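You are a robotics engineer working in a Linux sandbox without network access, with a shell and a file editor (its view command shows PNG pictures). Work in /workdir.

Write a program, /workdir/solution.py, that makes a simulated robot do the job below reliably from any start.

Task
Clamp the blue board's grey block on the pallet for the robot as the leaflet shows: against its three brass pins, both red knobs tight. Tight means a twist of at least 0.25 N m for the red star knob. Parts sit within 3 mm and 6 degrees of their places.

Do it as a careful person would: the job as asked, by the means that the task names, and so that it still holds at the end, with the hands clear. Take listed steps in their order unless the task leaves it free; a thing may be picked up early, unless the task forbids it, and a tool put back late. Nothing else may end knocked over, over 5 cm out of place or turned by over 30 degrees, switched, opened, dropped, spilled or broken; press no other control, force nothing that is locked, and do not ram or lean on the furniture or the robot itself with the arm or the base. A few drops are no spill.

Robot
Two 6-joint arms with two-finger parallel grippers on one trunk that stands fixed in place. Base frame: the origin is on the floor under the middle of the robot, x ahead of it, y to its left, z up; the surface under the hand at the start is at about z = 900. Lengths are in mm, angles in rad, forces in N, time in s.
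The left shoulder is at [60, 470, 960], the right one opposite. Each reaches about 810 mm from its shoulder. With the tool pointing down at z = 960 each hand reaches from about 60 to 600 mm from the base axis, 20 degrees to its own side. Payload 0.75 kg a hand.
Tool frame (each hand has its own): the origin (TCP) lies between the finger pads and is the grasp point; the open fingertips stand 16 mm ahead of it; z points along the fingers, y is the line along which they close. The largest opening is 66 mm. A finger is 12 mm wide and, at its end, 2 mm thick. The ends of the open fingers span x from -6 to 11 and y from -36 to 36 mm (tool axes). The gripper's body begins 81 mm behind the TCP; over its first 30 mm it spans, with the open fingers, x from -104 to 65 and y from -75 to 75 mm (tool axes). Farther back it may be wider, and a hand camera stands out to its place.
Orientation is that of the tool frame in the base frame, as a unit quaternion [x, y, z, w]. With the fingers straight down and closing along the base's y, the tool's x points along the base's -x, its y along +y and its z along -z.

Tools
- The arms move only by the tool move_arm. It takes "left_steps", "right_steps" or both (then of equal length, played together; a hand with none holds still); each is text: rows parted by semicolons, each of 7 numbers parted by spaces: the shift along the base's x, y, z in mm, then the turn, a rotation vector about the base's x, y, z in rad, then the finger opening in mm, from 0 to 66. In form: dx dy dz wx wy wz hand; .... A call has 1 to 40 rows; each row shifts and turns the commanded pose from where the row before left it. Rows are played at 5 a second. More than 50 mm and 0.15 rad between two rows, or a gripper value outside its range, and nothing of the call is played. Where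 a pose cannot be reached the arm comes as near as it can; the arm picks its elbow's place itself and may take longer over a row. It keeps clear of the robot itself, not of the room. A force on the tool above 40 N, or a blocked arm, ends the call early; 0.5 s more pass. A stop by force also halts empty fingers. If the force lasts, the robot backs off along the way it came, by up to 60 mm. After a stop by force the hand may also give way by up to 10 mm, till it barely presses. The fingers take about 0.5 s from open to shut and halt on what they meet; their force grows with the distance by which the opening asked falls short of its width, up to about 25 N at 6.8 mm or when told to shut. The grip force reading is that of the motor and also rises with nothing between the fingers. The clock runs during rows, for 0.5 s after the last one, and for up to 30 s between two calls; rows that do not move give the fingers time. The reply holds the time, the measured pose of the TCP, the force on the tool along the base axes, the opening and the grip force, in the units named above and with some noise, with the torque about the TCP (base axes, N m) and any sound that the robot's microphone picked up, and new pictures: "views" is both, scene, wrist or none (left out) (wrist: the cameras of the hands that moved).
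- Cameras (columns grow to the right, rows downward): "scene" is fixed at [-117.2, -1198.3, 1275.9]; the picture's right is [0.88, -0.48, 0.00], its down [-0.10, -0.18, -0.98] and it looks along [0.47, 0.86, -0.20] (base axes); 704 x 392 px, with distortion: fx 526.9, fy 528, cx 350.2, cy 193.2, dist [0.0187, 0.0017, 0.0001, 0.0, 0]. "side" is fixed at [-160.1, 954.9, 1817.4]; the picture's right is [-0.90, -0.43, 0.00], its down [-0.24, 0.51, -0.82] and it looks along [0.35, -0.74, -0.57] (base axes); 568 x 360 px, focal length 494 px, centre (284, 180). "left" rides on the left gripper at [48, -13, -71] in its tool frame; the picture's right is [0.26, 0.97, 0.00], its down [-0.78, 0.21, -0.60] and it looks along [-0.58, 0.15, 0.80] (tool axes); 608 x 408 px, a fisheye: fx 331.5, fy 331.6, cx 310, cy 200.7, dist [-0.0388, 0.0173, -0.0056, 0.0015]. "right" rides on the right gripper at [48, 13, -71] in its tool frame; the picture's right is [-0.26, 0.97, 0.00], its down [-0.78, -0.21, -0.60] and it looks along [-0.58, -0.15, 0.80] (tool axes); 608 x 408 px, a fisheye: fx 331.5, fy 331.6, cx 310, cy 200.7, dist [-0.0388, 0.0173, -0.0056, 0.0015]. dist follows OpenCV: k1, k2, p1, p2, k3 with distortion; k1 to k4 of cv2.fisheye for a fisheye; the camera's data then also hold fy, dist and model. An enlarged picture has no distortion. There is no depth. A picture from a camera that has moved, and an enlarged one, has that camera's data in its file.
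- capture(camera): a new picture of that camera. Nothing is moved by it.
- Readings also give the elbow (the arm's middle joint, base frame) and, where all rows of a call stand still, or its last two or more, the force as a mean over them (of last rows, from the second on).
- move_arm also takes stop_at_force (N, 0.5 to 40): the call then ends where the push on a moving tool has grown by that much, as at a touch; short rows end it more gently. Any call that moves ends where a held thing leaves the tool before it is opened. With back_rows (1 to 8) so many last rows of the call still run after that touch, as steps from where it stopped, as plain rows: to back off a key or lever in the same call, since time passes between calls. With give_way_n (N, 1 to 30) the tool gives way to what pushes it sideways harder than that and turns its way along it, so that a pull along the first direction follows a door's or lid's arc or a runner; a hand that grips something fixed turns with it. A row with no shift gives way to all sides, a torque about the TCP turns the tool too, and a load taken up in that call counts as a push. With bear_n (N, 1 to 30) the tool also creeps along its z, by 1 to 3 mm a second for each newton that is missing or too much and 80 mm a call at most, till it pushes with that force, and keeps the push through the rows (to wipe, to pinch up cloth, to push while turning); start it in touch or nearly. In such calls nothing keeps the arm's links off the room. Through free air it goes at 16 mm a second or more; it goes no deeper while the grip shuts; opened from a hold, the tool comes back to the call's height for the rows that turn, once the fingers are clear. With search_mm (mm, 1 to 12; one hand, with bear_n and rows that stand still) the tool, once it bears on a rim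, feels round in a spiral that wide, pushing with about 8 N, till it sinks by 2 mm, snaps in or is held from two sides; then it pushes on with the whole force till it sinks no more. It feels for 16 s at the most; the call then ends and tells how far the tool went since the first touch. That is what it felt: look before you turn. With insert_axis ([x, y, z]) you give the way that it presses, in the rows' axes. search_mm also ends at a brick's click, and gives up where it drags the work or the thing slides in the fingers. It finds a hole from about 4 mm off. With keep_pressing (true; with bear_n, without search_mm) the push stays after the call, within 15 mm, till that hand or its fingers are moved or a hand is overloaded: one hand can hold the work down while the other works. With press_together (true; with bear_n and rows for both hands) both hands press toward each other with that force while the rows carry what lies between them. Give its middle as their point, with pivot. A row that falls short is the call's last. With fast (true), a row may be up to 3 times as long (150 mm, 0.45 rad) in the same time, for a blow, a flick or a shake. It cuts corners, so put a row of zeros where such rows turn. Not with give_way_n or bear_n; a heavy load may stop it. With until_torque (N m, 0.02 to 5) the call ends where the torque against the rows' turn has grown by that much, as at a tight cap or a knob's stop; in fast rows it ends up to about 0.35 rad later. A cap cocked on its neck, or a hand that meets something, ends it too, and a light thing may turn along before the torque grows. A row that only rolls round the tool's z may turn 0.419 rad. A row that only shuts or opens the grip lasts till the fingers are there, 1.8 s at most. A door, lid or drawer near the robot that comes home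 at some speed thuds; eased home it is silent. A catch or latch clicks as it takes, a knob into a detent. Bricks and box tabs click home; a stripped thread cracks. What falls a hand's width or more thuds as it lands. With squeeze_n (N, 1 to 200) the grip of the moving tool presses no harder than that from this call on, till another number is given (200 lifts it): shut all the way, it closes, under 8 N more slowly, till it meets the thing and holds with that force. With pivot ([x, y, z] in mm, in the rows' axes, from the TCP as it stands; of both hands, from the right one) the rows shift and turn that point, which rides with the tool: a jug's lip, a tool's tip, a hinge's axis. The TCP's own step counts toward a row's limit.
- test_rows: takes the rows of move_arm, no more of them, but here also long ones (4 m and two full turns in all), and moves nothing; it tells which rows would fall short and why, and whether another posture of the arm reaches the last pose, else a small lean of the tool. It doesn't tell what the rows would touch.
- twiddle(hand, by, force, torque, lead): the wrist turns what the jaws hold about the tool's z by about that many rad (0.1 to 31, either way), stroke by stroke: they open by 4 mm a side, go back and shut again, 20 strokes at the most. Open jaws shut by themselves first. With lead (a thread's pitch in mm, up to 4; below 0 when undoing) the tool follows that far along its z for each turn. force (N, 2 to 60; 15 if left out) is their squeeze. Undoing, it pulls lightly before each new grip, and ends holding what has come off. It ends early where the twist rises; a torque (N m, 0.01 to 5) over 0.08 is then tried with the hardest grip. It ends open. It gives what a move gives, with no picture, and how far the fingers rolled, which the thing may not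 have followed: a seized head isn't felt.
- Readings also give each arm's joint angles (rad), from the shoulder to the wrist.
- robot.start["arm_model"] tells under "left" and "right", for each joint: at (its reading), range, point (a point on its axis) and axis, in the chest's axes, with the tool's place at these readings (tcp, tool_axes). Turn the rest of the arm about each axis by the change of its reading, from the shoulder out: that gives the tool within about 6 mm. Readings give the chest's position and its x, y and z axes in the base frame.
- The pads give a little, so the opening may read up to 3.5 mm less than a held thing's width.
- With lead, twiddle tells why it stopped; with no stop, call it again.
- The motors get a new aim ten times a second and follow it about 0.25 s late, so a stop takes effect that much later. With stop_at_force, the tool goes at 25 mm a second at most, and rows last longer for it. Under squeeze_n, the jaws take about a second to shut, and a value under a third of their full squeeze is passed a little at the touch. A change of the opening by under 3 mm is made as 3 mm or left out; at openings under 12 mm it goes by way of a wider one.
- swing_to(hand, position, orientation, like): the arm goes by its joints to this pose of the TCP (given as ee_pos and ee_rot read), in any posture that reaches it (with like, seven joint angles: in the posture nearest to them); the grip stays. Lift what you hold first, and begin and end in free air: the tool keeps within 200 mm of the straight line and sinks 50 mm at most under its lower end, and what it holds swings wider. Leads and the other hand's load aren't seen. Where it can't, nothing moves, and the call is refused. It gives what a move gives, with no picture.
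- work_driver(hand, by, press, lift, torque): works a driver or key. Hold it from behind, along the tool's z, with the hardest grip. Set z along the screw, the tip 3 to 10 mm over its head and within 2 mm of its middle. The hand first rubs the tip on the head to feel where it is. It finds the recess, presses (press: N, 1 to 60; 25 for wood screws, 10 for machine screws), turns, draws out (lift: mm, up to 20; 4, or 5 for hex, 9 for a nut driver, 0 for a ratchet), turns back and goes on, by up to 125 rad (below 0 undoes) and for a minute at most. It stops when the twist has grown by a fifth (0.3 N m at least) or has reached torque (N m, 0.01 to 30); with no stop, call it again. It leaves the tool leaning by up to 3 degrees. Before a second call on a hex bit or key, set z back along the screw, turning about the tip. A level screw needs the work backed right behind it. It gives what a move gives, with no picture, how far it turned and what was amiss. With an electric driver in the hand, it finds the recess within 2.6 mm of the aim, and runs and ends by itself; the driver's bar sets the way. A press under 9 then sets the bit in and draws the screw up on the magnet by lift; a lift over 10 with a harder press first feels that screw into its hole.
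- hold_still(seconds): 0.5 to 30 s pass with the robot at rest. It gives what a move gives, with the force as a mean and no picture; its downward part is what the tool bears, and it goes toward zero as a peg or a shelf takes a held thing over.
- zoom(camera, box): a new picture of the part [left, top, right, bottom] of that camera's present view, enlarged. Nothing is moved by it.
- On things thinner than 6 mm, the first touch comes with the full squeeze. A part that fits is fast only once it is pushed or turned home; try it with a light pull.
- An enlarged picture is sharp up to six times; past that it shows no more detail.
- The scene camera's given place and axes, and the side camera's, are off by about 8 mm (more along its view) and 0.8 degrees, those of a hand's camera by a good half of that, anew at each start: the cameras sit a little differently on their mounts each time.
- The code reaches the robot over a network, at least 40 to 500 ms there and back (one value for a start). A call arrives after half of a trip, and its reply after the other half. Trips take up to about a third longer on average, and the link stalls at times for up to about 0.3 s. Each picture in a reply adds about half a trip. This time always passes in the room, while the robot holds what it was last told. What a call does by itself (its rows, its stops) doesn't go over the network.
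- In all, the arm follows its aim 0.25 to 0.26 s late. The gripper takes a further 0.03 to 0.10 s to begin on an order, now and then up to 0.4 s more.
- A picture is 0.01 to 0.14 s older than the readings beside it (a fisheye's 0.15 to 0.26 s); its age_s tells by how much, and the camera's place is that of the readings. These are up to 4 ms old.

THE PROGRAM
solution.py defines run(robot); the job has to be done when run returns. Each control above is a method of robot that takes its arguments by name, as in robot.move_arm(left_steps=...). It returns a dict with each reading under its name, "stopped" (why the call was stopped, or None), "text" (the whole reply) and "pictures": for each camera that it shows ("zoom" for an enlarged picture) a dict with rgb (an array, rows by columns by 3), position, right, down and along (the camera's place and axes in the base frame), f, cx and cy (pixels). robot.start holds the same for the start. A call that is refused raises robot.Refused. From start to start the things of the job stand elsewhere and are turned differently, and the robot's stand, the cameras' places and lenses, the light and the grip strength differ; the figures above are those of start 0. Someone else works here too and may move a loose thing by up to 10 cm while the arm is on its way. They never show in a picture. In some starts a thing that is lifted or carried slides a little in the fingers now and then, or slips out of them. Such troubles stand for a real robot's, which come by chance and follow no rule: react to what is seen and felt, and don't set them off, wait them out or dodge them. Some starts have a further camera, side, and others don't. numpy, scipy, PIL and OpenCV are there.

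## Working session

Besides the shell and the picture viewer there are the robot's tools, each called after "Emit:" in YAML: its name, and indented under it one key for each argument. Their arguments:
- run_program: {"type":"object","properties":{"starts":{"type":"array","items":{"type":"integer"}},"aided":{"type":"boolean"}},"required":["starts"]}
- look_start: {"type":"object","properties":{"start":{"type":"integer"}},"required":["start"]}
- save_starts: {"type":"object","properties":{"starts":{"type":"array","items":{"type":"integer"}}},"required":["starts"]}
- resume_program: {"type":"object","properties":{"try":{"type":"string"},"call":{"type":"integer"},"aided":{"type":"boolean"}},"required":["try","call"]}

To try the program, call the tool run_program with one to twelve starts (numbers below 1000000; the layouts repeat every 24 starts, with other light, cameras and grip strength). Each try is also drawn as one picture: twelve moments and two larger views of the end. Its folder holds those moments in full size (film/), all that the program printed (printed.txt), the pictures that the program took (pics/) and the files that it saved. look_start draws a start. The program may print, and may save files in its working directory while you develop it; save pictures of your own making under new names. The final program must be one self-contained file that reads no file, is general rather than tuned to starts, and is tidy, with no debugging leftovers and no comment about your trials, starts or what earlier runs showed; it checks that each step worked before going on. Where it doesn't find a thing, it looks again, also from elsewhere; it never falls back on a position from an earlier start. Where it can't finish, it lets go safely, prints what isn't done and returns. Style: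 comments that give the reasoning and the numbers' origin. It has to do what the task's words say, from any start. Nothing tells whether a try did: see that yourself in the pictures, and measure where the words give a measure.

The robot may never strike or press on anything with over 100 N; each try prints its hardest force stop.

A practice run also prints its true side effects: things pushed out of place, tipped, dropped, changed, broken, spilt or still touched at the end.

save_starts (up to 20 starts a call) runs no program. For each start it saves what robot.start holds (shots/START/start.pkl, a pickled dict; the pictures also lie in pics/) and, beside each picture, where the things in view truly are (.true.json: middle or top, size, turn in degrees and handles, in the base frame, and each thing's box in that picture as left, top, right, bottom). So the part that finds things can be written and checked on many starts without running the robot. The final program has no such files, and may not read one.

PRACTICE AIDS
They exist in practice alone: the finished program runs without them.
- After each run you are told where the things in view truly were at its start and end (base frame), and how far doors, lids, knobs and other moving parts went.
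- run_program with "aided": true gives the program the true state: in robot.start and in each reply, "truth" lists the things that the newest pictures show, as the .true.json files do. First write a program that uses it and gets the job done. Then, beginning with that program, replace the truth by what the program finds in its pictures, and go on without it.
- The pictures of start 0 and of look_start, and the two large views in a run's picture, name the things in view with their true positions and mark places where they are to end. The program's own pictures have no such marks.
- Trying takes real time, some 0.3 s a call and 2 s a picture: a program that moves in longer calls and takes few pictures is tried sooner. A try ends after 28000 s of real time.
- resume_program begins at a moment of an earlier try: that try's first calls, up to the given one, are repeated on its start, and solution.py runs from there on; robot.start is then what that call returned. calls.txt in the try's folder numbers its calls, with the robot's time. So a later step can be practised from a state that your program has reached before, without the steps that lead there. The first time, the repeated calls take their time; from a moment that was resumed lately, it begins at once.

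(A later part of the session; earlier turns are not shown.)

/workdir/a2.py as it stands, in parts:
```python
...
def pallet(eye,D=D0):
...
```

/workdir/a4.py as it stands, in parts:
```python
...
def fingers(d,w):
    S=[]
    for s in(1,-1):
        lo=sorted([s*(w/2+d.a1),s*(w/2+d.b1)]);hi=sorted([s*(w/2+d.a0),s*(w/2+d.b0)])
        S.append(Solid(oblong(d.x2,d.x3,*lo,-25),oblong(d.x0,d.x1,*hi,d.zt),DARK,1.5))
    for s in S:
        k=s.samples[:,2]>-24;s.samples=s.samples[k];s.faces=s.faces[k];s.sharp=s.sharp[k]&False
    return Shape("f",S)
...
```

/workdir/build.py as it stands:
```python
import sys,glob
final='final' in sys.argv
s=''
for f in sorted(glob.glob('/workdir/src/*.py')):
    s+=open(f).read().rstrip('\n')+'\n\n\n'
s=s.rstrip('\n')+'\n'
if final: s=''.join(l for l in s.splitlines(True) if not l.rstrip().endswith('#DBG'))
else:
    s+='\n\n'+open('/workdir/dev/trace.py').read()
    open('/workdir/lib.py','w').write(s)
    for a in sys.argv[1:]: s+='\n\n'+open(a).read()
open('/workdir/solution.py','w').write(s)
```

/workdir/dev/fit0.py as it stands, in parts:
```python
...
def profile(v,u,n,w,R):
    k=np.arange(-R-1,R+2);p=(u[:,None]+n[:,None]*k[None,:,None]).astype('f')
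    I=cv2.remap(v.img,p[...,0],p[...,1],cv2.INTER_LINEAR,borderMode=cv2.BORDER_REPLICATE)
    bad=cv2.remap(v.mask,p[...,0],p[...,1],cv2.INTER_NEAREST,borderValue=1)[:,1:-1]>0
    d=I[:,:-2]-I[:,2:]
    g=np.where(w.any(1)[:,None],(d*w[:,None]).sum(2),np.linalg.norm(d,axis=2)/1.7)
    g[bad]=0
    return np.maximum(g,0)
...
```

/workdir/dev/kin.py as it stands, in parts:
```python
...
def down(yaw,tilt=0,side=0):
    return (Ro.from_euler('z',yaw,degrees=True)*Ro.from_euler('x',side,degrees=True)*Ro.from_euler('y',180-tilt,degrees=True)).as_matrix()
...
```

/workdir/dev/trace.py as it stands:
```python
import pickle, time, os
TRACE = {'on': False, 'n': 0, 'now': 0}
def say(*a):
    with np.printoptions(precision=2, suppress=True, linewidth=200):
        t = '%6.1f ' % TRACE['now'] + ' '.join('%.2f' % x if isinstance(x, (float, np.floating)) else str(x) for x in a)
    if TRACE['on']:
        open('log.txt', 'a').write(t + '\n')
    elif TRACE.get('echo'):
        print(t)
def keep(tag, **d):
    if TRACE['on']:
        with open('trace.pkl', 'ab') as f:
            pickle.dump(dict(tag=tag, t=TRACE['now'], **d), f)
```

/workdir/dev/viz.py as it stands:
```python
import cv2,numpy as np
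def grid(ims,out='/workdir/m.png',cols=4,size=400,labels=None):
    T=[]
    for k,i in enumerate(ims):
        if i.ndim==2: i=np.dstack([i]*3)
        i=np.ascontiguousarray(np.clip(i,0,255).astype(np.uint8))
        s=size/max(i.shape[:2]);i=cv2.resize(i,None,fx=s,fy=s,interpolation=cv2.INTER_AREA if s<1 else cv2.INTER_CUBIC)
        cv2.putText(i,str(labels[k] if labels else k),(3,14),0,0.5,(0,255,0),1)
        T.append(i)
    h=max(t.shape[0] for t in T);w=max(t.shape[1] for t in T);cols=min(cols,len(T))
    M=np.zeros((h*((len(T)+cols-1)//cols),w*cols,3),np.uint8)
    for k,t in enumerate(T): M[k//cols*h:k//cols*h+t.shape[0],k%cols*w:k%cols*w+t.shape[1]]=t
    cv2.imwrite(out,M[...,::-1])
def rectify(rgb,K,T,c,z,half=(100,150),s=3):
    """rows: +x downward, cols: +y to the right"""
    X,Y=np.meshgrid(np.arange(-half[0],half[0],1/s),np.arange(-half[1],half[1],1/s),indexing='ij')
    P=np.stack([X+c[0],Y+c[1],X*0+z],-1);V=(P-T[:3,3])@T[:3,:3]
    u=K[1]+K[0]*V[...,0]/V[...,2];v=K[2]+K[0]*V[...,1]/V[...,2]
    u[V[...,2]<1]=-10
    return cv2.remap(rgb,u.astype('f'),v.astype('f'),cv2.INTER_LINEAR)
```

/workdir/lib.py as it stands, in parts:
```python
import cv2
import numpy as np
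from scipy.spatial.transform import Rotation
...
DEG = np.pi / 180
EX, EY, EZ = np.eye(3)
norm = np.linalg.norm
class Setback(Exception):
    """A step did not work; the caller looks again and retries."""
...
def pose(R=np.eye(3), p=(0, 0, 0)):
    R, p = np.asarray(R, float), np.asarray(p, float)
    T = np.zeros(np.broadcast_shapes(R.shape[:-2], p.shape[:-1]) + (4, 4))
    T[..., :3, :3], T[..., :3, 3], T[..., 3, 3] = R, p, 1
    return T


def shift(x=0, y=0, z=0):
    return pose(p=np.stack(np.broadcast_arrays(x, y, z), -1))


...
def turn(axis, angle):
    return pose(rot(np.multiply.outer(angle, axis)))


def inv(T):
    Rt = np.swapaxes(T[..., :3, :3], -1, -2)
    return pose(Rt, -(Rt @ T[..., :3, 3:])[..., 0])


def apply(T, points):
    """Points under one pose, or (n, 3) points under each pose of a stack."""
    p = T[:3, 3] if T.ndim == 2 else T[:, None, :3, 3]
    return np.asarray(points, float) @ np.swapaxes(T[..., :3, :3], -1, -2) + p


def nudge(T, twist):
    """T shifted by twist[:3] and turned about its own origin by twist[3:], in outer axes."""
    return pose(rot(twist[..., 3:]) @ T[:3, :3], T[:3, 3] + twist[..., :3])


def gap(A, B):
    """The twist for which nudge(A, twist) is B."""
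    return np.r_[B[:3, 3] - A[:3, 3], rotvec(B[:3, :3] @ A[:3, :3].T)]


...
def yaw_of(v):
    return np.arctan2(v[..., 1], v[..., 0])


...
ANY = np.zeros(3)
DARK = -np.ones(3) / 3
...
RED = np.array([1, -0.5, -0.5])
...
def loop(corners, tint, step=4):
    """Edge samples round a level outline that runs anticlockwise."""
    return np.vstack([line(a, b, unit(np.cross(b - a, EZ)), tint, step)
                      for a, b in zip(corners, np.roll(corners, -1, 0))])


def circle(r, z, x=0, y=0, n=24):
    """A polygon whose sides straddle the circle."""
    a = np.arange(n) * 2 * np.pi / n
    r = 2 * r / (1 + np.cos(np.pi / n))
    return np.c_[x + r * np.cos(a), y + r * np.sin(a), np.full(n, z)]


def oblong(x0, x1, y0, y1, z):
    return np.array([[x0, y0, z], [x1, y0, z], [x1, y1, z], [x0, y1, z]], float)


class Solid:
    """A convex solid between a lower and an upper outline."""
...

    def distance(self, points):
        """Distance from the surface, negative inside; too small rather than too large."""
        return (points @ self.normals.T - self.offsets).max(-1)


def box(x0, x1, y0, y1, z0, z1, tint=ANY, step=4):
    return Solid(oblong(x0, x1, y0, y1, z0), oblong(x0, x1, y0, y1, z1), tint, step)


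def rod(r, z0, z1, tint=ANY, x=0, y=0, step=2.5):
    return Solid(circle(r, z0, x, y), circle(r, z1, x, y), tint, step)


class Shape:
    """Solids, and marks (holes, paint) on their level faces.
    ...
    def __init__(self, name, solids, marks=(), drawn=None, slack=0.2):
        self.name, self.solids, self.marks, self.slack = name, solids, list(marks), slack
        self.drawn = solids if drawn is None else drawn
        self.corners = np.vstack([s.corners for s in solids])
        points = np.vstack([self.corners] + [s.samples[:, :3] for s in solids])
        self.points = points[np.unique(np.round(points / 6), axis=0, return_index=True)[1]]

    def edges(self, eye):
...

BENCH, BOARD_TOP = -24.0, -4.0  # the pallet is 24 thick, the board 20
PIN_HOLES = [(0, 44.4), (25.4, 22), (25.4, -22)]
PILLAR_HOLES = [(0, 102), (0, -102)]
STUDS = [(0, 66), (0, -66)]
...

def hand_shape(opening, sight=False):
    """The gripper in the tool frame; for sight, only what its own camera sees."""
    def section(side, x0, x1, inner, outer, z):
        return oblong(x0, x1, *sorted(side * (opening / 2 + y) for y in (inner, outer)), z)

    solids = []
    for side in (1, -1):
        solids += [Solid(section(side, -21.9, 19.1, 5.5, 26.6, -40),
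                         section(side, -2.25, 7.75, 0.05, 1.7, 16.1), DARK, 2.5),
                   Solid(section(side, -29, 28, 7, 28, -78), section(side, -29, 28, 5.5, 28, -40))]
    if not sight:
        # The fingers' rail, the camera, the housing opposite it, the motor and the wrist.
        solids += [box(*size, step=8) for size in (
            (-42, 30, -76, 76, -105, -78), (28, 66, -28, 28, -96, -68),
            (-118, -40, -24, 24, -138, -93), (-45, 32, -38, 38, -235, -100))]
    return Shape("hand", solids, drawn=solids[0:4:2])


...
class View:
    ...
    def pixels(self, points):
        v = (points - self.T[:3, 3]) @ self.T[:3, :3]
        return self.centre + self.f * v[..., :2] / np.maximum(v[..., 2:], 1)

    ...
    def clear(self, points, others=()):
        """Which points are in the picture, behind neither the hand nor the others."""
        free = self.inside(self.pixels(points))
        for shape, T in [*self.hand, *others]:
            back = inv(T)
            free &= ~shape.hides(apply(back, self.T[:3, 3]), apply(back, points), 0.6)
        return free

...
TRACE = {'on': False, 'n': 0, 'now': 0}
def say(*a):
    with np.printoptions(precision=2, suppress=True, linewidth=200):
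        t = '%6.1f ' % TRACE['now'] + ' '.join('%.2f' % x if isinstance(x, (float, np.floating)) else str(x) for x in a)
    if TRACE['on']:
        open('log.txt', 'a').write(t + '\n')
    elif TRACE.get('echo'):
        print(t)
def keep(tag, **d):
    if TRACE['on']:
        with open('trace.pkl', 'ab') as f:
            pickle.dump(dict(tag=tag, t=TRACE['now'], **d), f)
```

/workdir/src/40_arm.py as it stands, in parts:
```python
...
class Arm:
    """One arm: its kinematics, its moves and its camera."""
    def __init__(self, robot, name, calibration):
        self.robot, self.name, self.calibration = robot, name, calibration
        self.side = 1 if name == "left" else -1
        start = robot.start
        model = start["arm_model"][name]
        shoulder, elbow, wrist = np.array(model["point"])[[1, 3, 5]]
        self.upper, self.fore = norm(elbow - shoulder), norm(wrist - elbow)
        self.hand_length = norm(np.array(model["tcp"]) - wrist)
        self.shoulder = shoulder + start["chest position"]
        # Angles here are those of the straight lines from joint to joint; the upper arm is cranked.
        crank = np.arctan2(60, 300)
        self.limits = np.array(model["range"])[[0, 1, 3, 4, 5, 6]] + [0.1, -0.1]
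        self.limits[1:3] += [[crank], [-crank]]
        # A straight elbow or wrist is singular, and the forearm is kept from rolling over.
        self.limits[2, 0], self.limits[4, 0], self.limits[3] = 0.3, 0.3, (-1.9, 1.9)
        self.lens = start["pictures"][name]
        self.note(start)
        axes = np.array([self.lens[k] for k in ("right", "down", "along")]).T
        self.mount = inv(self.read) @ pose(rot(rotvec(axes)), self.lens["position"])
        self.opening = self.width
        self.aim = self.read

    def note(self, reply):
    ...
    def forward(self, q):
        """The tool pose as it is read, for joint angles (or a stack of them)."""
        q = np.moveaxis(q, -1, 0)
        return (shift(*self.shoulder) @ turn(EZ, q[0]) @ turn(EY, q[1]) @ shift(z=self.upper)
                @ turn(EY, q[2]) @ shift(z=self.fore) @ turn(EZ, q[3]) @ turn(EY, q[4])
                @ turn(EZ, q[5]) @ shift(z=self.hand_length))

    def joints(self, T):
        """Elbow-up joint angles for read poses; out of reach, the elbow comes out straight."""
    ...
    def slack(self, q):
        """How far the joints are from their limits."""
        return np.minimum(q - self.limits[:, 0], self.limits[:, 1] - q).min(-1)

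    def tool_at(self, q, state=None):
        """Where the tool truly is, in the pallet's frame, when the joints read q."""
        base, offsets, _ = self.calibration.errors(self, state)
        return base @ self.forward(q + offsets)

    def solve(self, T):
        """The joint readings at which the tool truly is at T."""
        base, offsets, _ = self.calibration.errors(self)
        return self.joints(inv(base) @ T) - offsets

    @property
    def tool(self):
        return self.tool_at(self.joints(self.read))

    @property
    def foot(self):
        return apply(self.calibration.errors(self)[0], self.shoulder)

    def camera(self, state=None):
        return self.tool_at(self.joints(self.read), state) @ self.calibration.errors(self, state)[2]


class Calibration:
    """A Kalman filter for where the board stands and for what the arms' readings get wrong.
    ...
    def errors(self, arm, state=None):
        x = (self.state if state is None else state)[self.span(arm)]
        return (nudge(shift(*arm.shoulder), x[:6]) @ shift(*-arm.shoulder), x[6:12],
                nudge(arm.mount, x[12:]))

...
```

```bash
cd /workdir; cat > a9.py <<'E'
from dev.dims import *
np.set_printoptions(precision=1)
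for s in (0,1):
    L=pickle.load(open(f'runs/007_start{s}/log.pkl','rb'))
    E=np.array([gap(l[3],l[2])*[1,1,1,57,57,57] for l in L]).reshape(24,16,6)
    A=np.array([gap(l[1],l[2])*[1,1,1,57,57,57] for l in L]).reshape(24,16,6)
    h=norm(E[...,:2],axis=2)
    print('gain.6',np.sqrt((h[0::2,:8]**2).mean(0)),'gain1',np.sqrt((h[1::2,:8]**2).mean(0)))
    i=np.arange(24)//2%2
    print('open',np.sqrt((h[i==0,8:]**2).mean(0)),'closed',np.sqrt((h[i==1,8:]**2).mean(0)))
    print('z',np.sqrt((E[...,2]**2).mean(0)));print('rot',np.sqrt((E[...,3:]**2).sum(2).mean(0)))
    print('lead',A.mean((0,1)),A.std((0,1)))
    F=np.array([l[4] for l in L]).reshape(24,16,3)
    for k in (1,2,3):
        print(E[k,:,:3].T);print(F[k,:,2])
E
python3 a9.py
```

```text
gain.6 [1.3 1.  0.9 0.7 0.7 0.6 0.6 0.5] gain1 [1.2 1.2 0.8 0.8 0.9 0.9 0.9 0.8]
open [0.9 1.  1.1 1.2 1.2 1.1 1.2 1.1] closed [0.9 0.7 0.8 0.7 0.6 0.6 0.7 0.7]
z [4.1 4.8 3.7 2.4 2.4 2.8 2.4 3.1 4.5 5.5 5.7 5.9 6.6 6.7 7.2 7.1]
rot [0.5 0.5 0.6 0.5 0.5 0.5 0.5 0.5 0.6 0.7 0.9 0.9 1.  1.1 1.1 1.1]
lead [  0.5   1.1 -10.5  -0.3   0.9   0. ] [1.3 1.3 6.1 0.4 0.5 0.2]
[[ 0.   1.1  0.9  0.5 -0.2 -1.6 -0.3  0.6  0.9  0.3  0.5  0.7  0.8  0.7  0.5  0.1]
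 [-1.4 -0.3  0.5  0.5  0.3  0.1  0.4  0.7  0.8  0.4  0.2  0.4  0.3  0.1  0.1 -0. ]
 [-1.2 -0.2 -1.1 -2.6 -3.  -1.3  4.3  4.6  4.9  2.2  0.9  1.7  1.3  0.6  0.  -1.3]]
[-1.6  0.4  1.2  2.  -1.2 -2.6 -2.   1.1  1.6  1.3  1.6  0.9  2.2  2.3  2.   1.6]
[[  0.3   0.4  -0.1  -0.   -0.    0.1   0.1   0.2   0.9   0.6  -0.1  -0.1   0.3   0.1  -0.1  -0.8]
 [ -0.2  -0.1  -0.1   0.    0.    0.    0.    0.    0.    0.8   0.7   0.8   0.6   0.2  -0.1  -0.4]
 [ -2.6  -2.   -0.5  -0.2  -0.2  -0.1  -0.   -0.    0.8  -0.   -3.9  -5.9  -5.1  -9.6 -10.7 -11.3]]
[-2.9 -2.9 -2.7 -2.9 -2.8 -2.3 -2.4 -1.3  2.8  2.7  1.8  2.2  2.9  0.7  2.4  1.8]
[[  1.3   1.    0.2  -0.2  -1.7  -1.1   0.    0.9   0.8   0.2   0.7   0.5  -0.1  -0.3   0.   -0.5]
 [  0.5   0.6   0.3   0.1  -0.5  -0.3   0.3   0.6   0.6   0.5  -0.3  -0.4  -0.6   0.2   0.4   0.1]
 [ -0.5  -0.9  -3.4  -3.9  -1.1   4.8   4.   -0.3  -3.4  -6.9  -8.4 -11.7 -12.5 -12.8 -10.7 -12.3]]
[ 1.9  2.   3.  -1.5 -3.4 -1.9  1.9  2.1  2.2  3.   1.5  2.6  2.1  2.3  2.8  1.8]
gain.6 [1.5 1.2 0.8 0.8 0.8 0.8 0.6 0.6] gain1 [1.9 0.9 0.7 0.7 0.6 0.7 0.8 0.9]
open [0.9 1.  1.1 1.1 1.2 1.2 1.3 1.2] closed [0.7 0.8 0.8 0.7 0.7 0.4 0.5 0.5]
z [8.5 5.9 4.  2.5 3.8 2.9 2.2 2.6 3.5 4.  4.6 5.6 5.8 6.  5.9 6.1]
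rot [1.  0.7 0.6 0.6 0.6 0.6 0.6 0.6 0.6 0.7 0.8 0.9 0.9 1.  1.  1. ]
lead [-0.4  2.8 -6.1 -1.3  1.  -0.6] [1.3 1.3 6.3 0.4 0.6 0.3]
[[ 1.   0.4 -0.5 -0.4 -0.4  0.   1.   0.3  0.3  0.5  0.7  0.6  0.5  0.4  0.3  0.3]
 [-0.6  0.7 -0.   0.1  0.2 -0.2 -0.  -0.2 -0.3 -0.4 -0.3 -0.1 -0.3 -0.4 -0.7 -0.7]
 [ 0.5 -3.9 -4.3  1.7  1.8  1.8  0.5 -2.5 -1.8 -3.5 -3.4 -3.8 -3.5 -5.8 -7.2 -7.9]]
[ 2.3  1.9 -1.6 -1.2 -0.2 -1.   1.   1.7  1.3  2.3  0.7  1.6  1.   1.1  1.4  0.5]
[[ 0.3  0.5  0.8  0.7  0.8  1.   0.4  0.2  0.6 -0.7 -0.4 -0.4 -0.6  0.2  0.4 -0. ]
 [ 1.3  1.6 -0.3 -0.7 -0.7 -0.5 -0.5 -0.5  0.4  0.5  0.9  0.6  0.4 -0.4 -0.3  0. ]
 [-8.9 -9.9 -4.6  1.3  1.7  1.2 -1.2 -1.7 -1.2 -2.6 -2.9 -3.1 -2.3 -1.3 -0.6 -2.5]]
[ 2.2  0.6 -2.  -1.9  1.8  1.3  1.9  0.6  1.4  2.5  2.   1.3  2.   1.9  1.3  1.8]
[[ 1.7  1.  -0.3 -1.  -0.6  0.9  0.7  0.2  0.5  0.5 -0.4 -0.5 -0.4 -0.2 -0.1  0. ]
 [ 0.7  1.1  0.2 -0.3 -0.2  0.3 -0.5 -1.  -0.8 -0.8  1.   1.1  1.1  0.2  0.  -0.5]
 [-8.1 -7.1 -2.4  2.9  3.2  2.  -4.9 -0.9  1.9  0.   0.1 -0.2  0.9  0.2 -0.1  0.3]]
[ 2.7  1.5 -1.1 -2.8  0.1  2.2  1.8 -2.3  1.5  2.5  2.1  1.   1.7  1.3  1.9  2.2]
```

```bash
cd /workdir; cat > a9.py <<'E'
from dev.dims import *
np.set_printoptions(precision=1)
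f=lambda v:' '.join('%5.1f'%x for x in v)
for s in (0,):
    L=pickle.load(open(f'runs/007_start{s}/log.pkl','rb'))
    Z=np.array([(l[1][2,3],l[2][2,3],l[4][2],l[3][2,3],np.hypot(l[2][0,3]-60,l[2][1,3]-470)) for l in L]).reshape(24,16,5)
    for k in range(2,10):
        z=Z[k];print(int(z[0,4]));print('aim ',f(z[:,0]-z[0,3]));print('read',f(z[:,1]-z[0,3]));print('F   ',f(z[:,2]))
E
python3 a9.py
```

```text
551
aim    2.2   3.8   5.0   5.3   5.5   5.6   5.7   5.7   3.2   0.7  -1.8  -4.3  -6.8  -9.3 -11.8 -14.3
read  -2.6  -2.0  -0.5  -0.2  -0.2  -0.1  -0.0  -0.0  -1.7  -5.0 -11.4 -15.9 -17.6 -24.6 -28.2 -31.3
F     -2.9  -2.9  -2.7  -2.9  -2.8  -2.3  -2.4  -1.3   2.8   2.7   1.8   2.2   2.9   0.7   2.4   1.8
534
aim    2.9   3.4   4.3   7.7  11.6  12.7   7.9   3.9   1.4  -1.1  -3.6  -6.1  -8.6 -11.1 -13.6 -16.1
read  -0.5  -0.9  -3.4  -3.9  -1.1   4.8   4.0  -0.3  -5.9 -11.9 -15.9 -21.7 -25.0 -27.8 -28.2 -32.3
F      1.9   2.0   3.0  -1.5  -3.4  -1.9   1.9   2.1   2.2   3.0   1.5   2.6   2.1   2.3   2.8   1.8
523
aim    2.3   1.5   0.8   1.2   1.8   2.6   3.2   3.9   1.4  -1.1  -3.6  -6.1  -8.6 -11.1 -13.6 -16.1
read   1.4   1.2  -0.7  -1.0  -1.2  -1.0  -1.1  -1.1  -3.3  -5.5  -7.1 -11.4 -11.6 -15.8 -18.3 -21.9
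F      1.5   0.7   1.5   2.1   0.0   0.2  -0.6   0.3   1.8   0.8   1.8   1.8   1.4   1.8   2.1   2.2
524
aim    0.5   4.3  11.1  10.9   9.7   8.2  16.0  12.1   9.6   7.1   4.6   2.1  -0.4  -2.9  -5.4  -7.9
read  -3.9  -6.8   0.2   1.1   1.5  -7.9   3.9   4.9   0.0  -6.4 -11.3 -13.8 -16.9 -18.9 -22.0 -25.0
F     -3.6  -2.9  -2.7  -3.0   1.5   4.4  -3.2   2.9   2.6   3.2   3.0   2.8   2.7   2.8   3.5   1.9
591
aim    4.3  12.1  18.1  14.1  11.8  14.1  14.3  14.3  11.8   9.3   6.8   4.3   1.8  -0.7  -3.2  -5.7
read -13.1 -10.0   6.7   3.7  -3.8  -0.3  -0.1   0.1  -4.8 -11.1 -13.0 -15.1 -16.4 -20.3 -23.6 -24.3
F      2.9   1.1  -2.4   1.3   2.2  -1.0  -3.0  -0.8   2.5   3.3   2.8   2.2   1.8   2.5   2.6   2.1
531
aim    1.3   3.0   8.2   9.1   4.7   0.1   6.7  10.7   8.2   5.7   3.2   0.7  -1.8  -4.3  -6.8  -9.3
read  -1.8  -5.2  -1.0   4.4   4.5  -6.6  -4.0   6.0   5.2   4.0   0.1  -8.1 -17.0 -19.9 -20.1 -22.1
F     -1.1   1.7  -2.6  -3.2   2.9   2.4  -2.4  -3.3  -0.1   1.0   1.4   2.5   2.2   1.7   2.2   1.7
577
aim   -0.3   1.4   3.4   4.9   5.3   5.6   5.8   6.5   4.0   1.5  -1.0  -3.5  -6.0  -8.5 -11.0 -13.5
read  -2.8  -3.3  -2.5  -0.6  -0.4  -0.4  -1.1  -2.4  -5.2  -9.0 -12.0 -14.3 -17.5 -20.6 -23.8 -26.7
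F      0.9  -1.7  -2.6  -2.6  -2.5  -0.4   1.1   2.1   2.5   1.4   1.1   1.6   1.2   1.6   1.8   1.3
560
aim    2.6   4.1   6.5  14.0  15.3  10.2   7.8  10.1   7.6   5.1   2.6   0.1  -2.4  -4.9  -7.4  -9.9
read  -1.6  -2.4  -7.6  -1.3   5.1   2.3  -2.3  -3.4  -4.5  -9.4 -13.6 -18.2 -19.8 -21.7 -24.8 -26.1
F     -1.7   2.4   2.4  -2.3  -2.4   1.9   2.3   1.3   1.8   2.6   2.5   2.9   1.9   2.8   2.5   1.6
```

```bash
cd /workdir; python3 - <<'E'
s=open('src/25_things.py').read()
i=s.index('def hand_shape')
s=s[:i]+'''def lathe(tint, *profile):
    """The solids of a round thing, from pairs of radius and height, bottom up."""
    return [Solid(circle(*a), circle(*b), tint, 2.5)
            for a, b in zip(profile, profile[1:]) if b[1] > a[1]]


def strap_outline(z):
    return np.c_[[-48, 26, 44, 44, 26, -48], [-13, -13, -7, 7, 13, 13], np.full(6, float(z))]


def star_outline(z):
    angles = (60 * np.arange(6)[:, None] + [-5.7, 5.7, 16.6, 43.4]).ravel() * DEG
    radii = np.tile([16.6, 16.6, 20, 20], 6)
    return np.c_[radii * np.cos(angles), radii * np.sin(angles), np.full(24, z)]


class Kind(Shape):
    """A kind of part. In its own frame it stands upright and is gripped along y.

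    width: between the fingers. holds: x, z and cost of the places to grip it.
    turns: how many turns about z leave it alike; flips: whether it is alike upside down.
    goals: its places on the pallet. entry: how far it sinks there after the first touch.
    """

    def __init__(self, name, solids, width, holds, turns, flips, goals, entry, **more):
        super().__init__(name, solids, **more)
        self.width, self.goals, self.entry, self.round = width, goals, entry, turns > 6
        self.twins = turn(EZ, 2 * np.pi * np.arange(turns) / turns)
        if flips:
            self.twins = np.vstack([self.twins, self.twins @ turn(EX, np.pi)])
        self.foot = -self.corners[:, 2].min()
        # The fingertips, 16 mm ahead of the TCP and 2.5 mm aside, should reach well past the hold.
        grips = [(shift(x, 0, z) @ turn(EY, np.pi + lean * DEG) @ shift(-2.5, 0, past - 16),
                  cost + shallow)
                 for x, z, cost in holds for past, shallow in ((9, 0), (4.5, 0.6))
                 for lean in np.arange(-75, 76, 7.5)]
        self.grips, self.grip_costs = (np.array(column) for column in zip(*grips))


PIN = Kind(
    "pin", lathe(ANY, (4, -26), (4.8, -25), (4.8, -12), (8, -12), (8, 10.5), (6.9, 12)),
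    16, [(0, 4, 0)], 24, False, [shift(x, y, 12) for x, y in PIN_HOLES], 14)
BLOCK = Kind(
    "block", [box(-36, 36, -17, 17, -32, 32)],
    34, [(0, 12, 0), (0, 22, 0.3), (12, 22, 1), (-12, 22, 1)], 2, True,
    [shift(0.4, 0.4, 32) @ turn(EZ, np.pi / 2)], 0)
PILLAR = Kind(
    "pillar", lathe(ANY, (4, -43), (4.8, -42), (4.8, -32), (11, -32),
                    (11, 32), (4.8, 32), (4.8, 42), (4, 43)),
    22, [(0, 18, 0), (0, 5, 0.2)], 24, True, [shift(x, y, 32) for x, y in PILLAR_HOLES], 11)
STRAP = Kind(
    "strap", [Solid(strap_outline(-6), strap_outline(6), ANY, 3)],
    26, [(-3, 1, 0), (-3, 4, 0.2), (-18, 2, 0.5), (12, 2, 0.5)], 1, True,
    [shift(x, y, 70) @ turn(EZ, -np.sign(y) * np.pi / 2) for x, y in STUDS], 21,
    marks=[loop(circle(6.55, z, x, 0, 16), ANY) for x in (0, -36) for z in (-6, 6)])
KNOB = Kind(
    "knob", [rod(20, -8, 8), rod(10.5, -22, -8)],
    39, [(0, 1, 0)], 6, False, [shift(x, y, 98) for x, y in STUDS], 9,
    drawn=[Solid(star_outline(-8), star_outline(8), RED, 3), rod(10.5, -22, -8)], slack=3.8)
KINDS = [PIN, BLOCK, PILLAR, STRAP, KNOB]  # in the leaflet's order

# Things that are only kept clear of: the wrench's red grip, and the room behind the
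# pallet, where the leaflet leans back.
HANDLE = Shape("handle", [rod(12.5, -55, 55, RED)])
BEHIND = Shape("behind", [Solid(oblong(120, 390, -260, 200, BENCH), oblong(215, 390, -260, 200, 250),
                                step=200)])


def hand_shape(opening, sight=False):
    """The gripper in the tool frame; for sight, only what its own camera sees."""
    def section(side, x0, x1, inner, outer, z):
        return oblong(x0, x1, *sorted(side * (opening / 2 + y) for y in (inner, outer)), z)

    solids = []
    for side in (1, -1):
        solids += [Solid(section(side, -21.9, 19.1, 5.5, 26.6, -40),
                         section(side, -2.25, 7.75, 0.05, 1.7, 16.1), DARK, 2.5),
                   Solid(section(side, -29, 28, 7, 28, -78), section(side, -29, 28, 5.5, 28, -40))]
    if not sight:
        # The fingers' rail, the camera, the housing opposite it, and the motor with the wrist.
        solids += [box(*size, step=10) for size in (
            (-44, 32, -78, 78, -107, -76), (28, 68, -30, 30, -98, -66),
            (-120, -40, -26, 26, -140, -91), (-47, 34, -40, 40, -235, -100))]
    return Shape("hand", solids, drawn=solids[0:4:2])
'''
s=s.replace("-24.0, -4.0","-24.0, -4.2")
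open('src/25_things.py','w').write(s)

s=open('src/20_shapes.py').read()
s=s.replace('''        points = np.vstack([self.corners] + [s.samples[:, :3] for s in solids])
        self.points = points[np.unique(np.round(points / 6), axis=0, return_index=True)[1]]
''','''
    @cached_property
    def points(self):
        """Points all over the surface, closer together than a stud is thick."""
        points = np.vstack([self.corners] + [s.samples[:, :3] for s in self.solids]
                           + [s.skin() for s in self.solids])
        return points[np.unique(np.round(points / 8), axis=0, return_index=True)[1]]
''')
s=s.replace('''    def distance(self, points):
        """Distance from the surface''','''    def skin(self):
        """Points on the faces, about 9 mm apart."""
        axes = [np.linspace(a, b, int((b - a) / 9) + 2)
                for a, b in zip(self.corners.min(0), self.corners.max(0))]
        grid = np.stack(np.meshgrid(*axes), -1).reshape(-1, 3)
        return grid[np.abs(self.distance(grid) + 2) < 2.01]

    def distance(self, points):
        """Distance from the surface''')
open('src/20_shapes.py','w').write(s)
s=open('src/10_geometry.py').read()
s=s.replace("import cv2\n","from functools import cached_property, lru_cache\n\nimport cv2\n",1)
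open('src/10_geometry.py','w').write(s)
E
python3 build.py; python3 -c "
from lib import *
print(len(hand_shape(30).points),[ (len(k.points),len(k.grips),len(k.twins)) for k in KINDS])"; cat runs/007_start0/calls.txt | tail -1; python3 - <<'E'
import pickle
st,L=pickle.load(open('/workdir/runs/006_start3/log.pkl','rb'))
print(st['text'][:1500]); print([t['name'] for t in st['truth']])
import sys; sys.path[:0]=['/workdir/dev']
from viz import grid
st2,L2=pickle.load(open('/workdir/runs/005_start7/log.pkl','rb'))
grid([l['pic']['rgb'] for l in [L[5],L[8],L[24],L[27],L[30],L2[-1],L2[-3],L2[-6]]],cols=4,size=400)
E
```

```text
1837 [(48, 42, 24), (178, 168, 4), (84, 84, 48), (120, 168, 2), (86, 42, 6)]
456 505.1 s move_arm
t: 0.0
left_ee_pos: [282.2, 60.0, 1117.6]
left_ee_rot: [0.002, 1.0, 0.007, -0.004]
left_force: [0.2, 0.9, -0.2]
left_ft_torque: [0.02, -0.05, -0.04]
left_gripper_width: 66.0
left_grasp_force: 0.0
left_joint angles: [1.073, 0.499, 0.0, 0.653, 0.002, 2.007, 1.068]
left_elbow: [153.0, 297.8, 1195.0]
right_ee_pos: [311.5, -279.5, 1170.0]
right_ee_rot: [0.0, 1.0, -0.003, -0.004]
right_force: [-0.8, 0.2, -0.1]
right_ft_torque: [-0.04, 0.0, 0.05]
right_gripper_width: 66.0
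right_grasp_force: 0.0
right_joint angles: [0.648, -0.073, 0.0, 1.283, 0.002, 1.944, 0.648]
right_elbow: [90.0, -447.9, 1264.1]
chest position: [-0.0, 0.2, 960.1]
chest axes: [[1.0, -0.0002, 0.0], [0.0002, 1.0, 0.0], [0.0, 0.0, 1.0]]
['brass stop pin', 'brass stop pin', 'brass stop pin', 'small grey block', 'heel pillar', 'black clamp strap', 'heel pillar', 'black clamp strap', 'red star knob', 'red star knob', 'steel pallet', 'clamp kit board', 'red T-handle vice wrench', 'swarf tin', 'pallet leaflet', 'paint brush']Traceback (most recent call last):
  File "<stdin>", line 7, in <module>
IndexError: list index out of range
```

View /workdir/m.png

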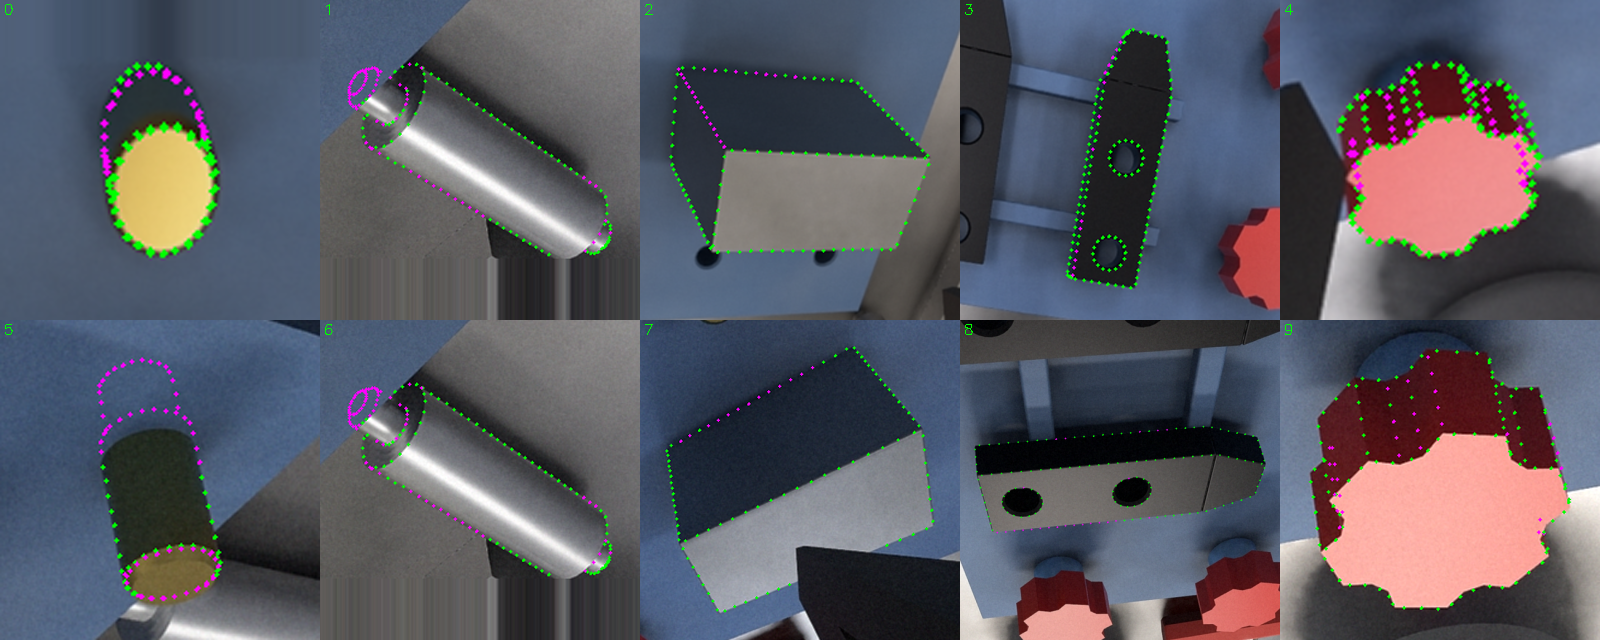

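```bash
cd /workdir; python3 - <<'E'
import pickle
st,L=pickle.load(open('/workdir/runs/006_start3/log.pkl','rb'))
import sys; sys.path[:0]=['/workdir/dev']
from viz import grid
st2,L2=pickle.load(open('/workdir/runs/005_start7/log.pkl','rb'))
print(len(L),len(L2))
grid([l['pic']['rgb'] for l in [L[3],L[8],L[-1],L[-3],L2[0],L2[-1],L2[-3],L2[-4]]],cols=4,size=360)
E
```

```text
24 38
```

View /workdir/m.png

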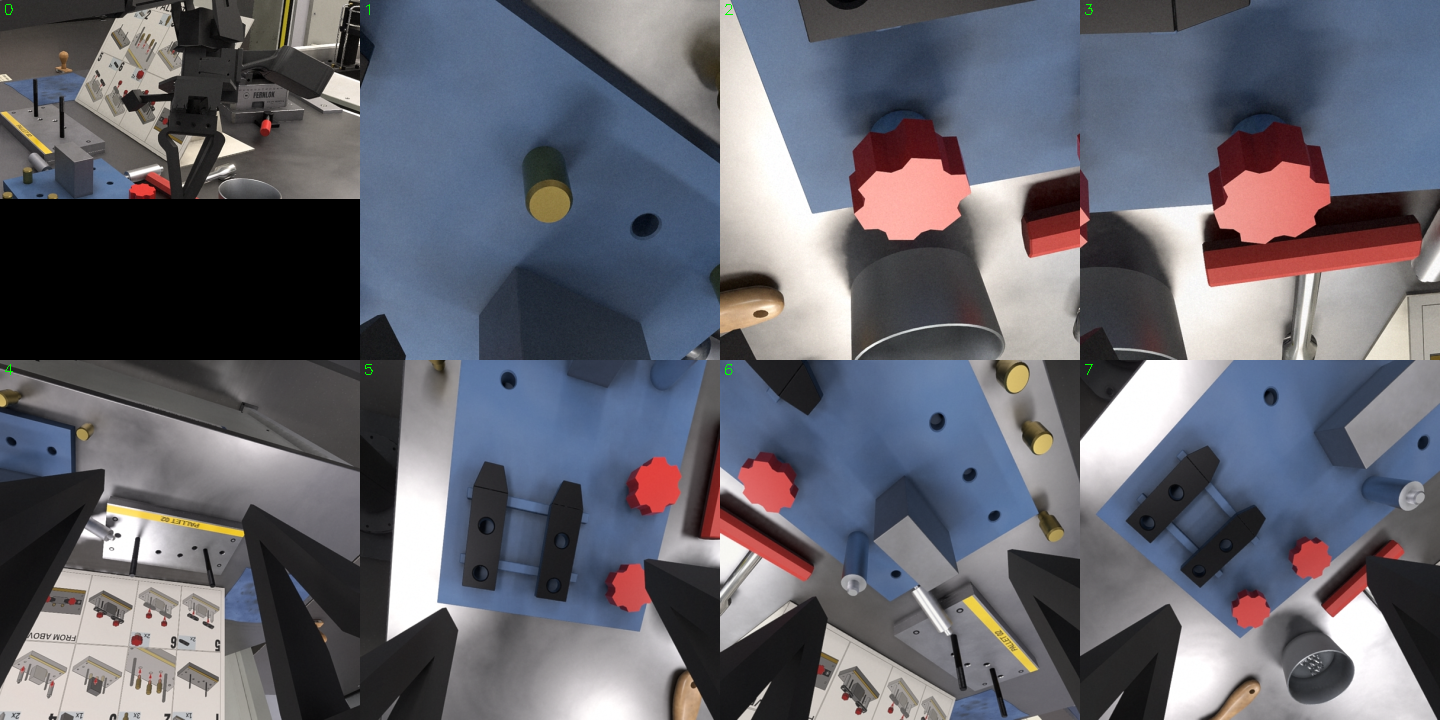

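```bash
cd /workdir; cat > a9.py <<'E'
from dev.dims import *
OUT=pickle.load(open('views.pkl','rb'));ims=[]
for s in OUT:
  n=0
  for tag,v,_ in OUT[s]:
    for c in ((-7.5,-360),(-7.5,-440)):
        P=np.r_[c,25.8]
        if not v.clear(P+circle(26,0)).all() or norm(v.T[:3,3]-P)>240 or n>=3: continue
        X,Y=np.meshgrid(np.arange(-26,26,.15),np.arange(-26,26,.15));G=np.stack([X,-Y,0*X],-1)+P
        u=v.pixels(G).astype('f');im=cv2.remap(v.rgb,u[...,0],u[...,1],cv2.INTER_CUBIC);ims.append(im);n+=1
        m=(norm(im.astype(float)-np.median(im[150:200,150:200],axis=(0,1)),axis=2)<45).astype('u1')
        C=max(cv2.findContours(m,0,1)[0],key=len)[:,0]*.15;C=C-C.mean(0);a=yaw_of(C);r=norm(C,axis=1)
        print(s,np.round([abs(np.mean((r-r.mean())*np.exp(1j*k*a))) for k in range(5,10)],2),r.min().round(1),r.max().round(1))
grid(ims[:8],cols=4,size=340)
E
python3 a9.py
```

```text
6 [0.07 0.8  0.05 0.03 0.01] 15.9 20.1
6 [0.   0.79 0.02 0.   0.01] 16.2 20.0
6 [0.02 0.77 0.02 0.03 0.  ] 16.2 19.9
7 [0.01 0.77 0.01 0.02 0.01] 16.0 19.9
7 [0.02 0.78 0.01 0.01 0.01] 16.0 19.8
7 [0.04 0.78 0.02 0.01 0.01] 15.9 19.8
4 [0.03 0.78 0.03 0.02 0.02] 16.1 20.0
4 [0.02 0.78 0.01 0.02 0.01] 16.1 19.8
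3 [0.01 0.77 0.01 0.02 0.01] 15.9 19.8
3 [0.03 0.76 0.04 0.03 0.01] 15.5 19.6
3 [0.21 0.66 0.18 0.17 0.13] 14.1 21.5
```

View /workdir/m.png

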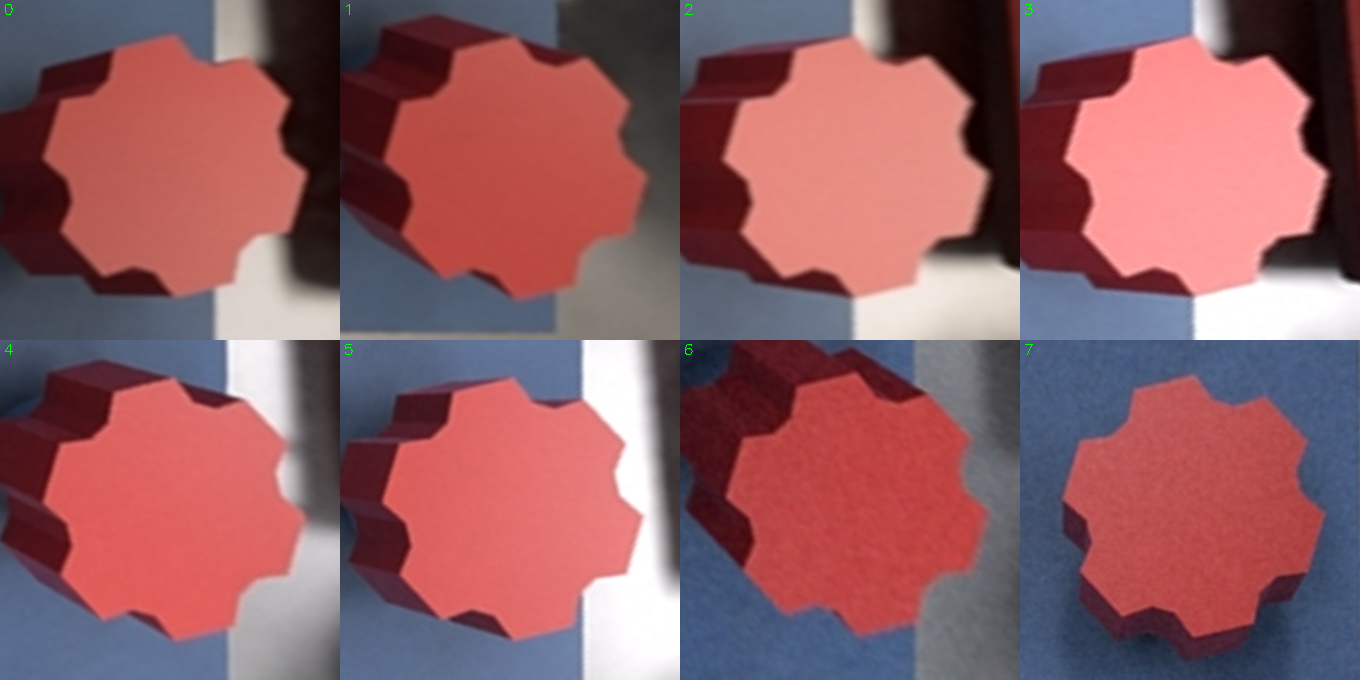

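```bash
cd /workdir; cat > src/35_terrain.py <<'E'
# ---------------------------------------------------------------- keeping clear

class Terrain:
    """The height of what stands on the bench, on a 1 mm grid. The hands come from above."""

    LOW, SIZE = np.array([-500, -900]), np.array([1300, 1800])

    def __init__(self, things):
        self.maps = {0: np.full(self.SIZE, BENCH, np.float32)}
        for shape, T in things:
            for solid in shape.solids:
                self.add(solid, T)

    def add(self, solid, T):
        corners = self.cells(apply(T, solid.corners))
        window = tuple(slice(cells.min(), cells.max() + 1) for cells in corners)
        grid = np.moveaxis(np.mgrid[window], 0, -1) + self.LOW
        normals = solid.normals @ T[:3, :3].T
        up = np.where(np.abs(normals[:, 2]) < 1e-6, 1e-6, normals[:, 2])
        bound = (solid.offsets + normals @ T[:3, 3] - grid @ normals[:, :2].T) / up
        top, bottom = bound[..., up > 0].min(-1), bound[..., up < 0].max(-1)
        heights = self.maps[0][window]
        heights[:] = np.maximum(heights, np.where(top >= bottom, top, BENCH))

    def cells(self, points):
        return tuple(np.clip(points[..., i] + (0.5 - self.LOW[i]), 0, self.SIZE[i] - 1).astype(int)
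                     for i in (0, 1))

    def height(self, points, radius=0):
        """The greatest height within that radius of each point."""
        if radius not in self.maps:
            disc = cv2.getStructuringElement(cv2.MORPH_ELLIPSE, (2 * radius + 1,) * 2)
            self.maps[radius] = cv2.dilate(self.maps[0], disc)
        return self.maps[radius][self.cells(points)]

    def headroom(self, poses, points, *radii):
        """For each radius and pose: how far the points stay above all within that radius."""
        room = np.zeros((len(radii), len(poses)))
        for first in range(0, len(poses), 100):
            placed = apply(poses[first:first + 100], points)
            for row, radius in zip(room, radii):
                row[first:first + 100] = (placed[..., 2] - self.height(placed, radius)).min(1)
        return room
E
python3 - <<'E'
s=open('src/25_things.py').read()
s+='''

@lru_cache(None)
def hand_points(opening):
    """Points on the gripper, without those that lie inside it."""
    hand = hand_shape(opening)
    return hand.points[hand.distance(hand.points) > -4.1]
'''
open('src/25_things.py','w').write(s)
s=open('src/40_arm.py').read()
s=s.replace('''        self.opening = self.width
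        self.aim = self.read
''','''        self.opening = 66
        self.load = None  # the part in the hand
''')
s=s.replace('''    @property
    def tool(self):
        return self.tool_at(self.joints(self.read))
''','''    @property
    def posture(self):
        return self.joints(self.read)

    @property
    def tool(self):
        return self.tool_at(self.posture)
''')
s=s.replace('''    def camera(self, state=None):
        return self.tool_at(self.joints(self.read), state) @ self.calibration.errors(self, state)[2]
''','''    def camera(self, q, state=None):
        return self.tool_at(q, state) @ self.calibration.errors(self, state)[2]

    def raised(self, q, height):
        """Postures that much higher: straight up while the arm reaches, then by the shoulder."""
        T = self.forward(q)
        wrist = T[..., :3, 3] - self.hand_length * T[..., :3, 2] - self.shoulder
        out = norm(wrist[..., :2], axis=-1)
        ceiling = np.sqrt(np.maximum((0.99 * (self.upper + self.fore)) ** 2 - out ** 2, 0))
        straight = np.clip(ceiling - wrist[..., 2], 0, height)
        q = self.joints(shift(z=straight) @ T)
        q[..., 1] -= (height - straight) / out
        return q

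    def outline(self):
        """Points on the hand and its load, in the tool frame."""
        points = hand_points(round(max(self.width, self.opening)))
        if self.load:
            points = np.vstack([points, apply(self.load.held, self.load.kind.points)])
        return points

    def play(self, steps, rest=0, **options):
        """Play twists as rows, then that many rows at rest; tell whether all were played."""
        rows = [" ".join(f"{value:.5f}" for value in (*step, self.opening))
                for step in [*steps, *np.zeros((rest, 6))]]
        for first in range(0, len(rows), 40):
            text = ";".join(rows[first:first + 40])
            self.note(self.robot.move_arm(**{f"{self.name}_steps": text}, **options))
            if self.stopped:
                say("STOPPED", self.name, self.stopped)  #DBG
                return False
        return True

    def follow(self, postures, pace=30, rest=0, **options):
        """Pass through postures at up to pace mm (or 0.004 rad for each mm) a row."""
        postures = np.vstack([self.posture, postures])
        poses = self.forward(postures)
        legs = np.array([gap(A, B) for A, B in zip(poses, poses[1:])])
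        legs = np.maximum(norm(legs[:, :3], axis=1), 250 * norm(legs[:, 3:], axis=1))
        way = np.r_[0, np.cumsum(legs + 1e-6)]
        # The first and the last row are half as long as the rest, to start and end gently.
        rows = np.ones(int(way[-1] / pace) + 2)
        rows[[0, -1]] = 0.5
        marks = np.r_[0, np.cumsum(rows)] * way[-1] / rows.sum()
        poses = self.forward(np.array([np.interp(marks, way, q) for q in postures.T]).T)
        return self.play([gap(A, B) for A, B in zip(poses, poses[1:])], rest, **options)

    def sweep(self, start, end, n=25):
        """Postures that take the wrist along a straight line while its joints turn evenly."""
        path = np.linspace(start, end, n)
        wrists = (self.forward(path[[0, -1]]) @ shift(z=-self.hand_length))[:, :3, 3]
        path[:, :3] = self.joints(pose(p=np.linspace(*wrists, n) + self.hand_length * EZ))[:, :3]
        return path

    def travel(self, goal, terrain):
        """Go to a posture: up, over what stands in the way, and down."""
        path, points = self.sweep(self.posture, goal), self.outline()
        heights = np.zeros(len(path))
        for _ in range(30):
            # A moving hand strays some 5 mm sideways and sags by up to 15 mm.
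            lack = 22 - terrain.headroom(self.tool_at(self.raised(path, heights)), points, 12)[0]
            if lack.max() < 1:
                break
            heights += np.clip(lack, 0, 15)
        else:
            raise Setback("no clear way for the hand")
        # No dips between two obstacles.
        level = self.forward(path)[:, 2, 3]
        crest = np.where(heights > 0, level + heights, 0)
        crest = np.minimum(np.maximum.accumulate(crest), np.maximum.accumulate(crest[::-1])[::-1])
        heights = np.maximum(heights, crest - level)
        up, down = (self.raised(np.tile(path[i], (5, 1)), np.linspace(0, heights[i], 5))
                    for i in (0, -1))
        route = np.vstack([up, self.raised(path, heights), down[::-1]])
        if not self.follow(route, 22 if self.load else 32, rest=2):
            raise Setback(f"the {self.name} arm was stopped on its way: {self.stopped}")

    def step(self, frame, twist, rest=0, **options):
        """Move a frame that rides with the hand by a small twist."""
        twist = twist / max(1, norm(twist[:3]) / 25, norm(twist[3:]) / 0.1)
        goal = self.forward(self.solve(nudge(self.tool @ frame, twist) @ inv(frame)))
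        return self.play([gap(self.read, goal)], rest, **options)

    def picture(self, centre=(0, 0.1), half=0.85):
        """An enlarged picture of a square of the view, given in tangents off the lens's axis."""
        corners = np.add(centre, half * np.array([[-1, -1], [1, -1], [-1, 1], [1, 1]]))
        if self.lens.get("model") == "fisheye":
            off = norm(corners, axis=1, keepdims=True) + 1e-9
            corners = corners * np.arctan(off) / off
        u, v = (self.lens["f"] * corners + [self.lens["cx"], self.lens["cy"]]).T
        rows, columns = self.lens["rgb"].shape[:2]
        left, top = np.clip([u[::2].max(), v[:2].max()], 0, [columns - 60, rows - 60])
        right, bottom = np.clip([u[1::2].min(), v[2:].min()], [left + 60, top + 60], [columns, rows])
        window = [int(round(edge)) for edge in (left, top, right, bottom)]
        return self.robot.zoom(camera=self.name, box=window)["pictures"]["zoom"]
''')
open('src/40_arm.py','w').write(s)
E
cat > dev/e4.py <<'E'
def run(robot):
    TRACE['on']=True
    cal=Calibration();A=[Arm(robot,h,cal) for h in('left','right')]
    keep('start',start=robot.start)
    ter=Terrain([(Shape('x',[box(-500,800,-900,900,BENCH,110,step=900)]),np.eye(4))])
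    def rest(a): return a.joints(shift(*a.shoulder+[230,0,200])@turn(EY,np.pi))
    for a in A: a.travel(rest(a),ter)
    for a in A:
        for y,yaw in((330,35),(180,15),(330,0)):
            q=a.joints(shift(290,a.side*y,1170)@turn(EZ,-a.side*(yaw+15)*DEG)@turn(EY,np.pi+5*DEG))
            a.travel(q,ter);keep('view',arm=a.name,q=a.posture,width=a.width,pic=a.picture())
        a.travel(rest(a),ter)
E
python3 build.py dev/e4.py; python3 - <<'E'
from dev.dims import *
st=pickle.load(open('shots/0/start.pkl','rb'))
class FR: start=st
a=Arm(FR,'left',Calibration())
for y,yaw in((330,35),(180,15),(330,0)):
    q=a.joints(shift(290,a.side*y,1170)@turn(EZ,-a.side*(yaw+15)*DEG)@turn(EY,np.pi+5*DEG));c=a.camera(q);print(q,a.slack(q),c[:3,3]-c[:3,2]*c[2,3]/c[2,2])
print(len(hand_points(30)))
E
```

```text
[-0.57  0.01  1.21  0.03  2.01  0.32] 0.09407782454190139 [419.39 246.13   0.  ]
[-0.88  0.38  0.76 -0.04  2.08 -0.38] 0.016315904900051414 [440.27 145.45   0.  ]
[-0.53  0.01  1.2  -0.03  2.01 -0.28] 0.09309553654012825 [444.1  335.52   0.  ]
1626
```

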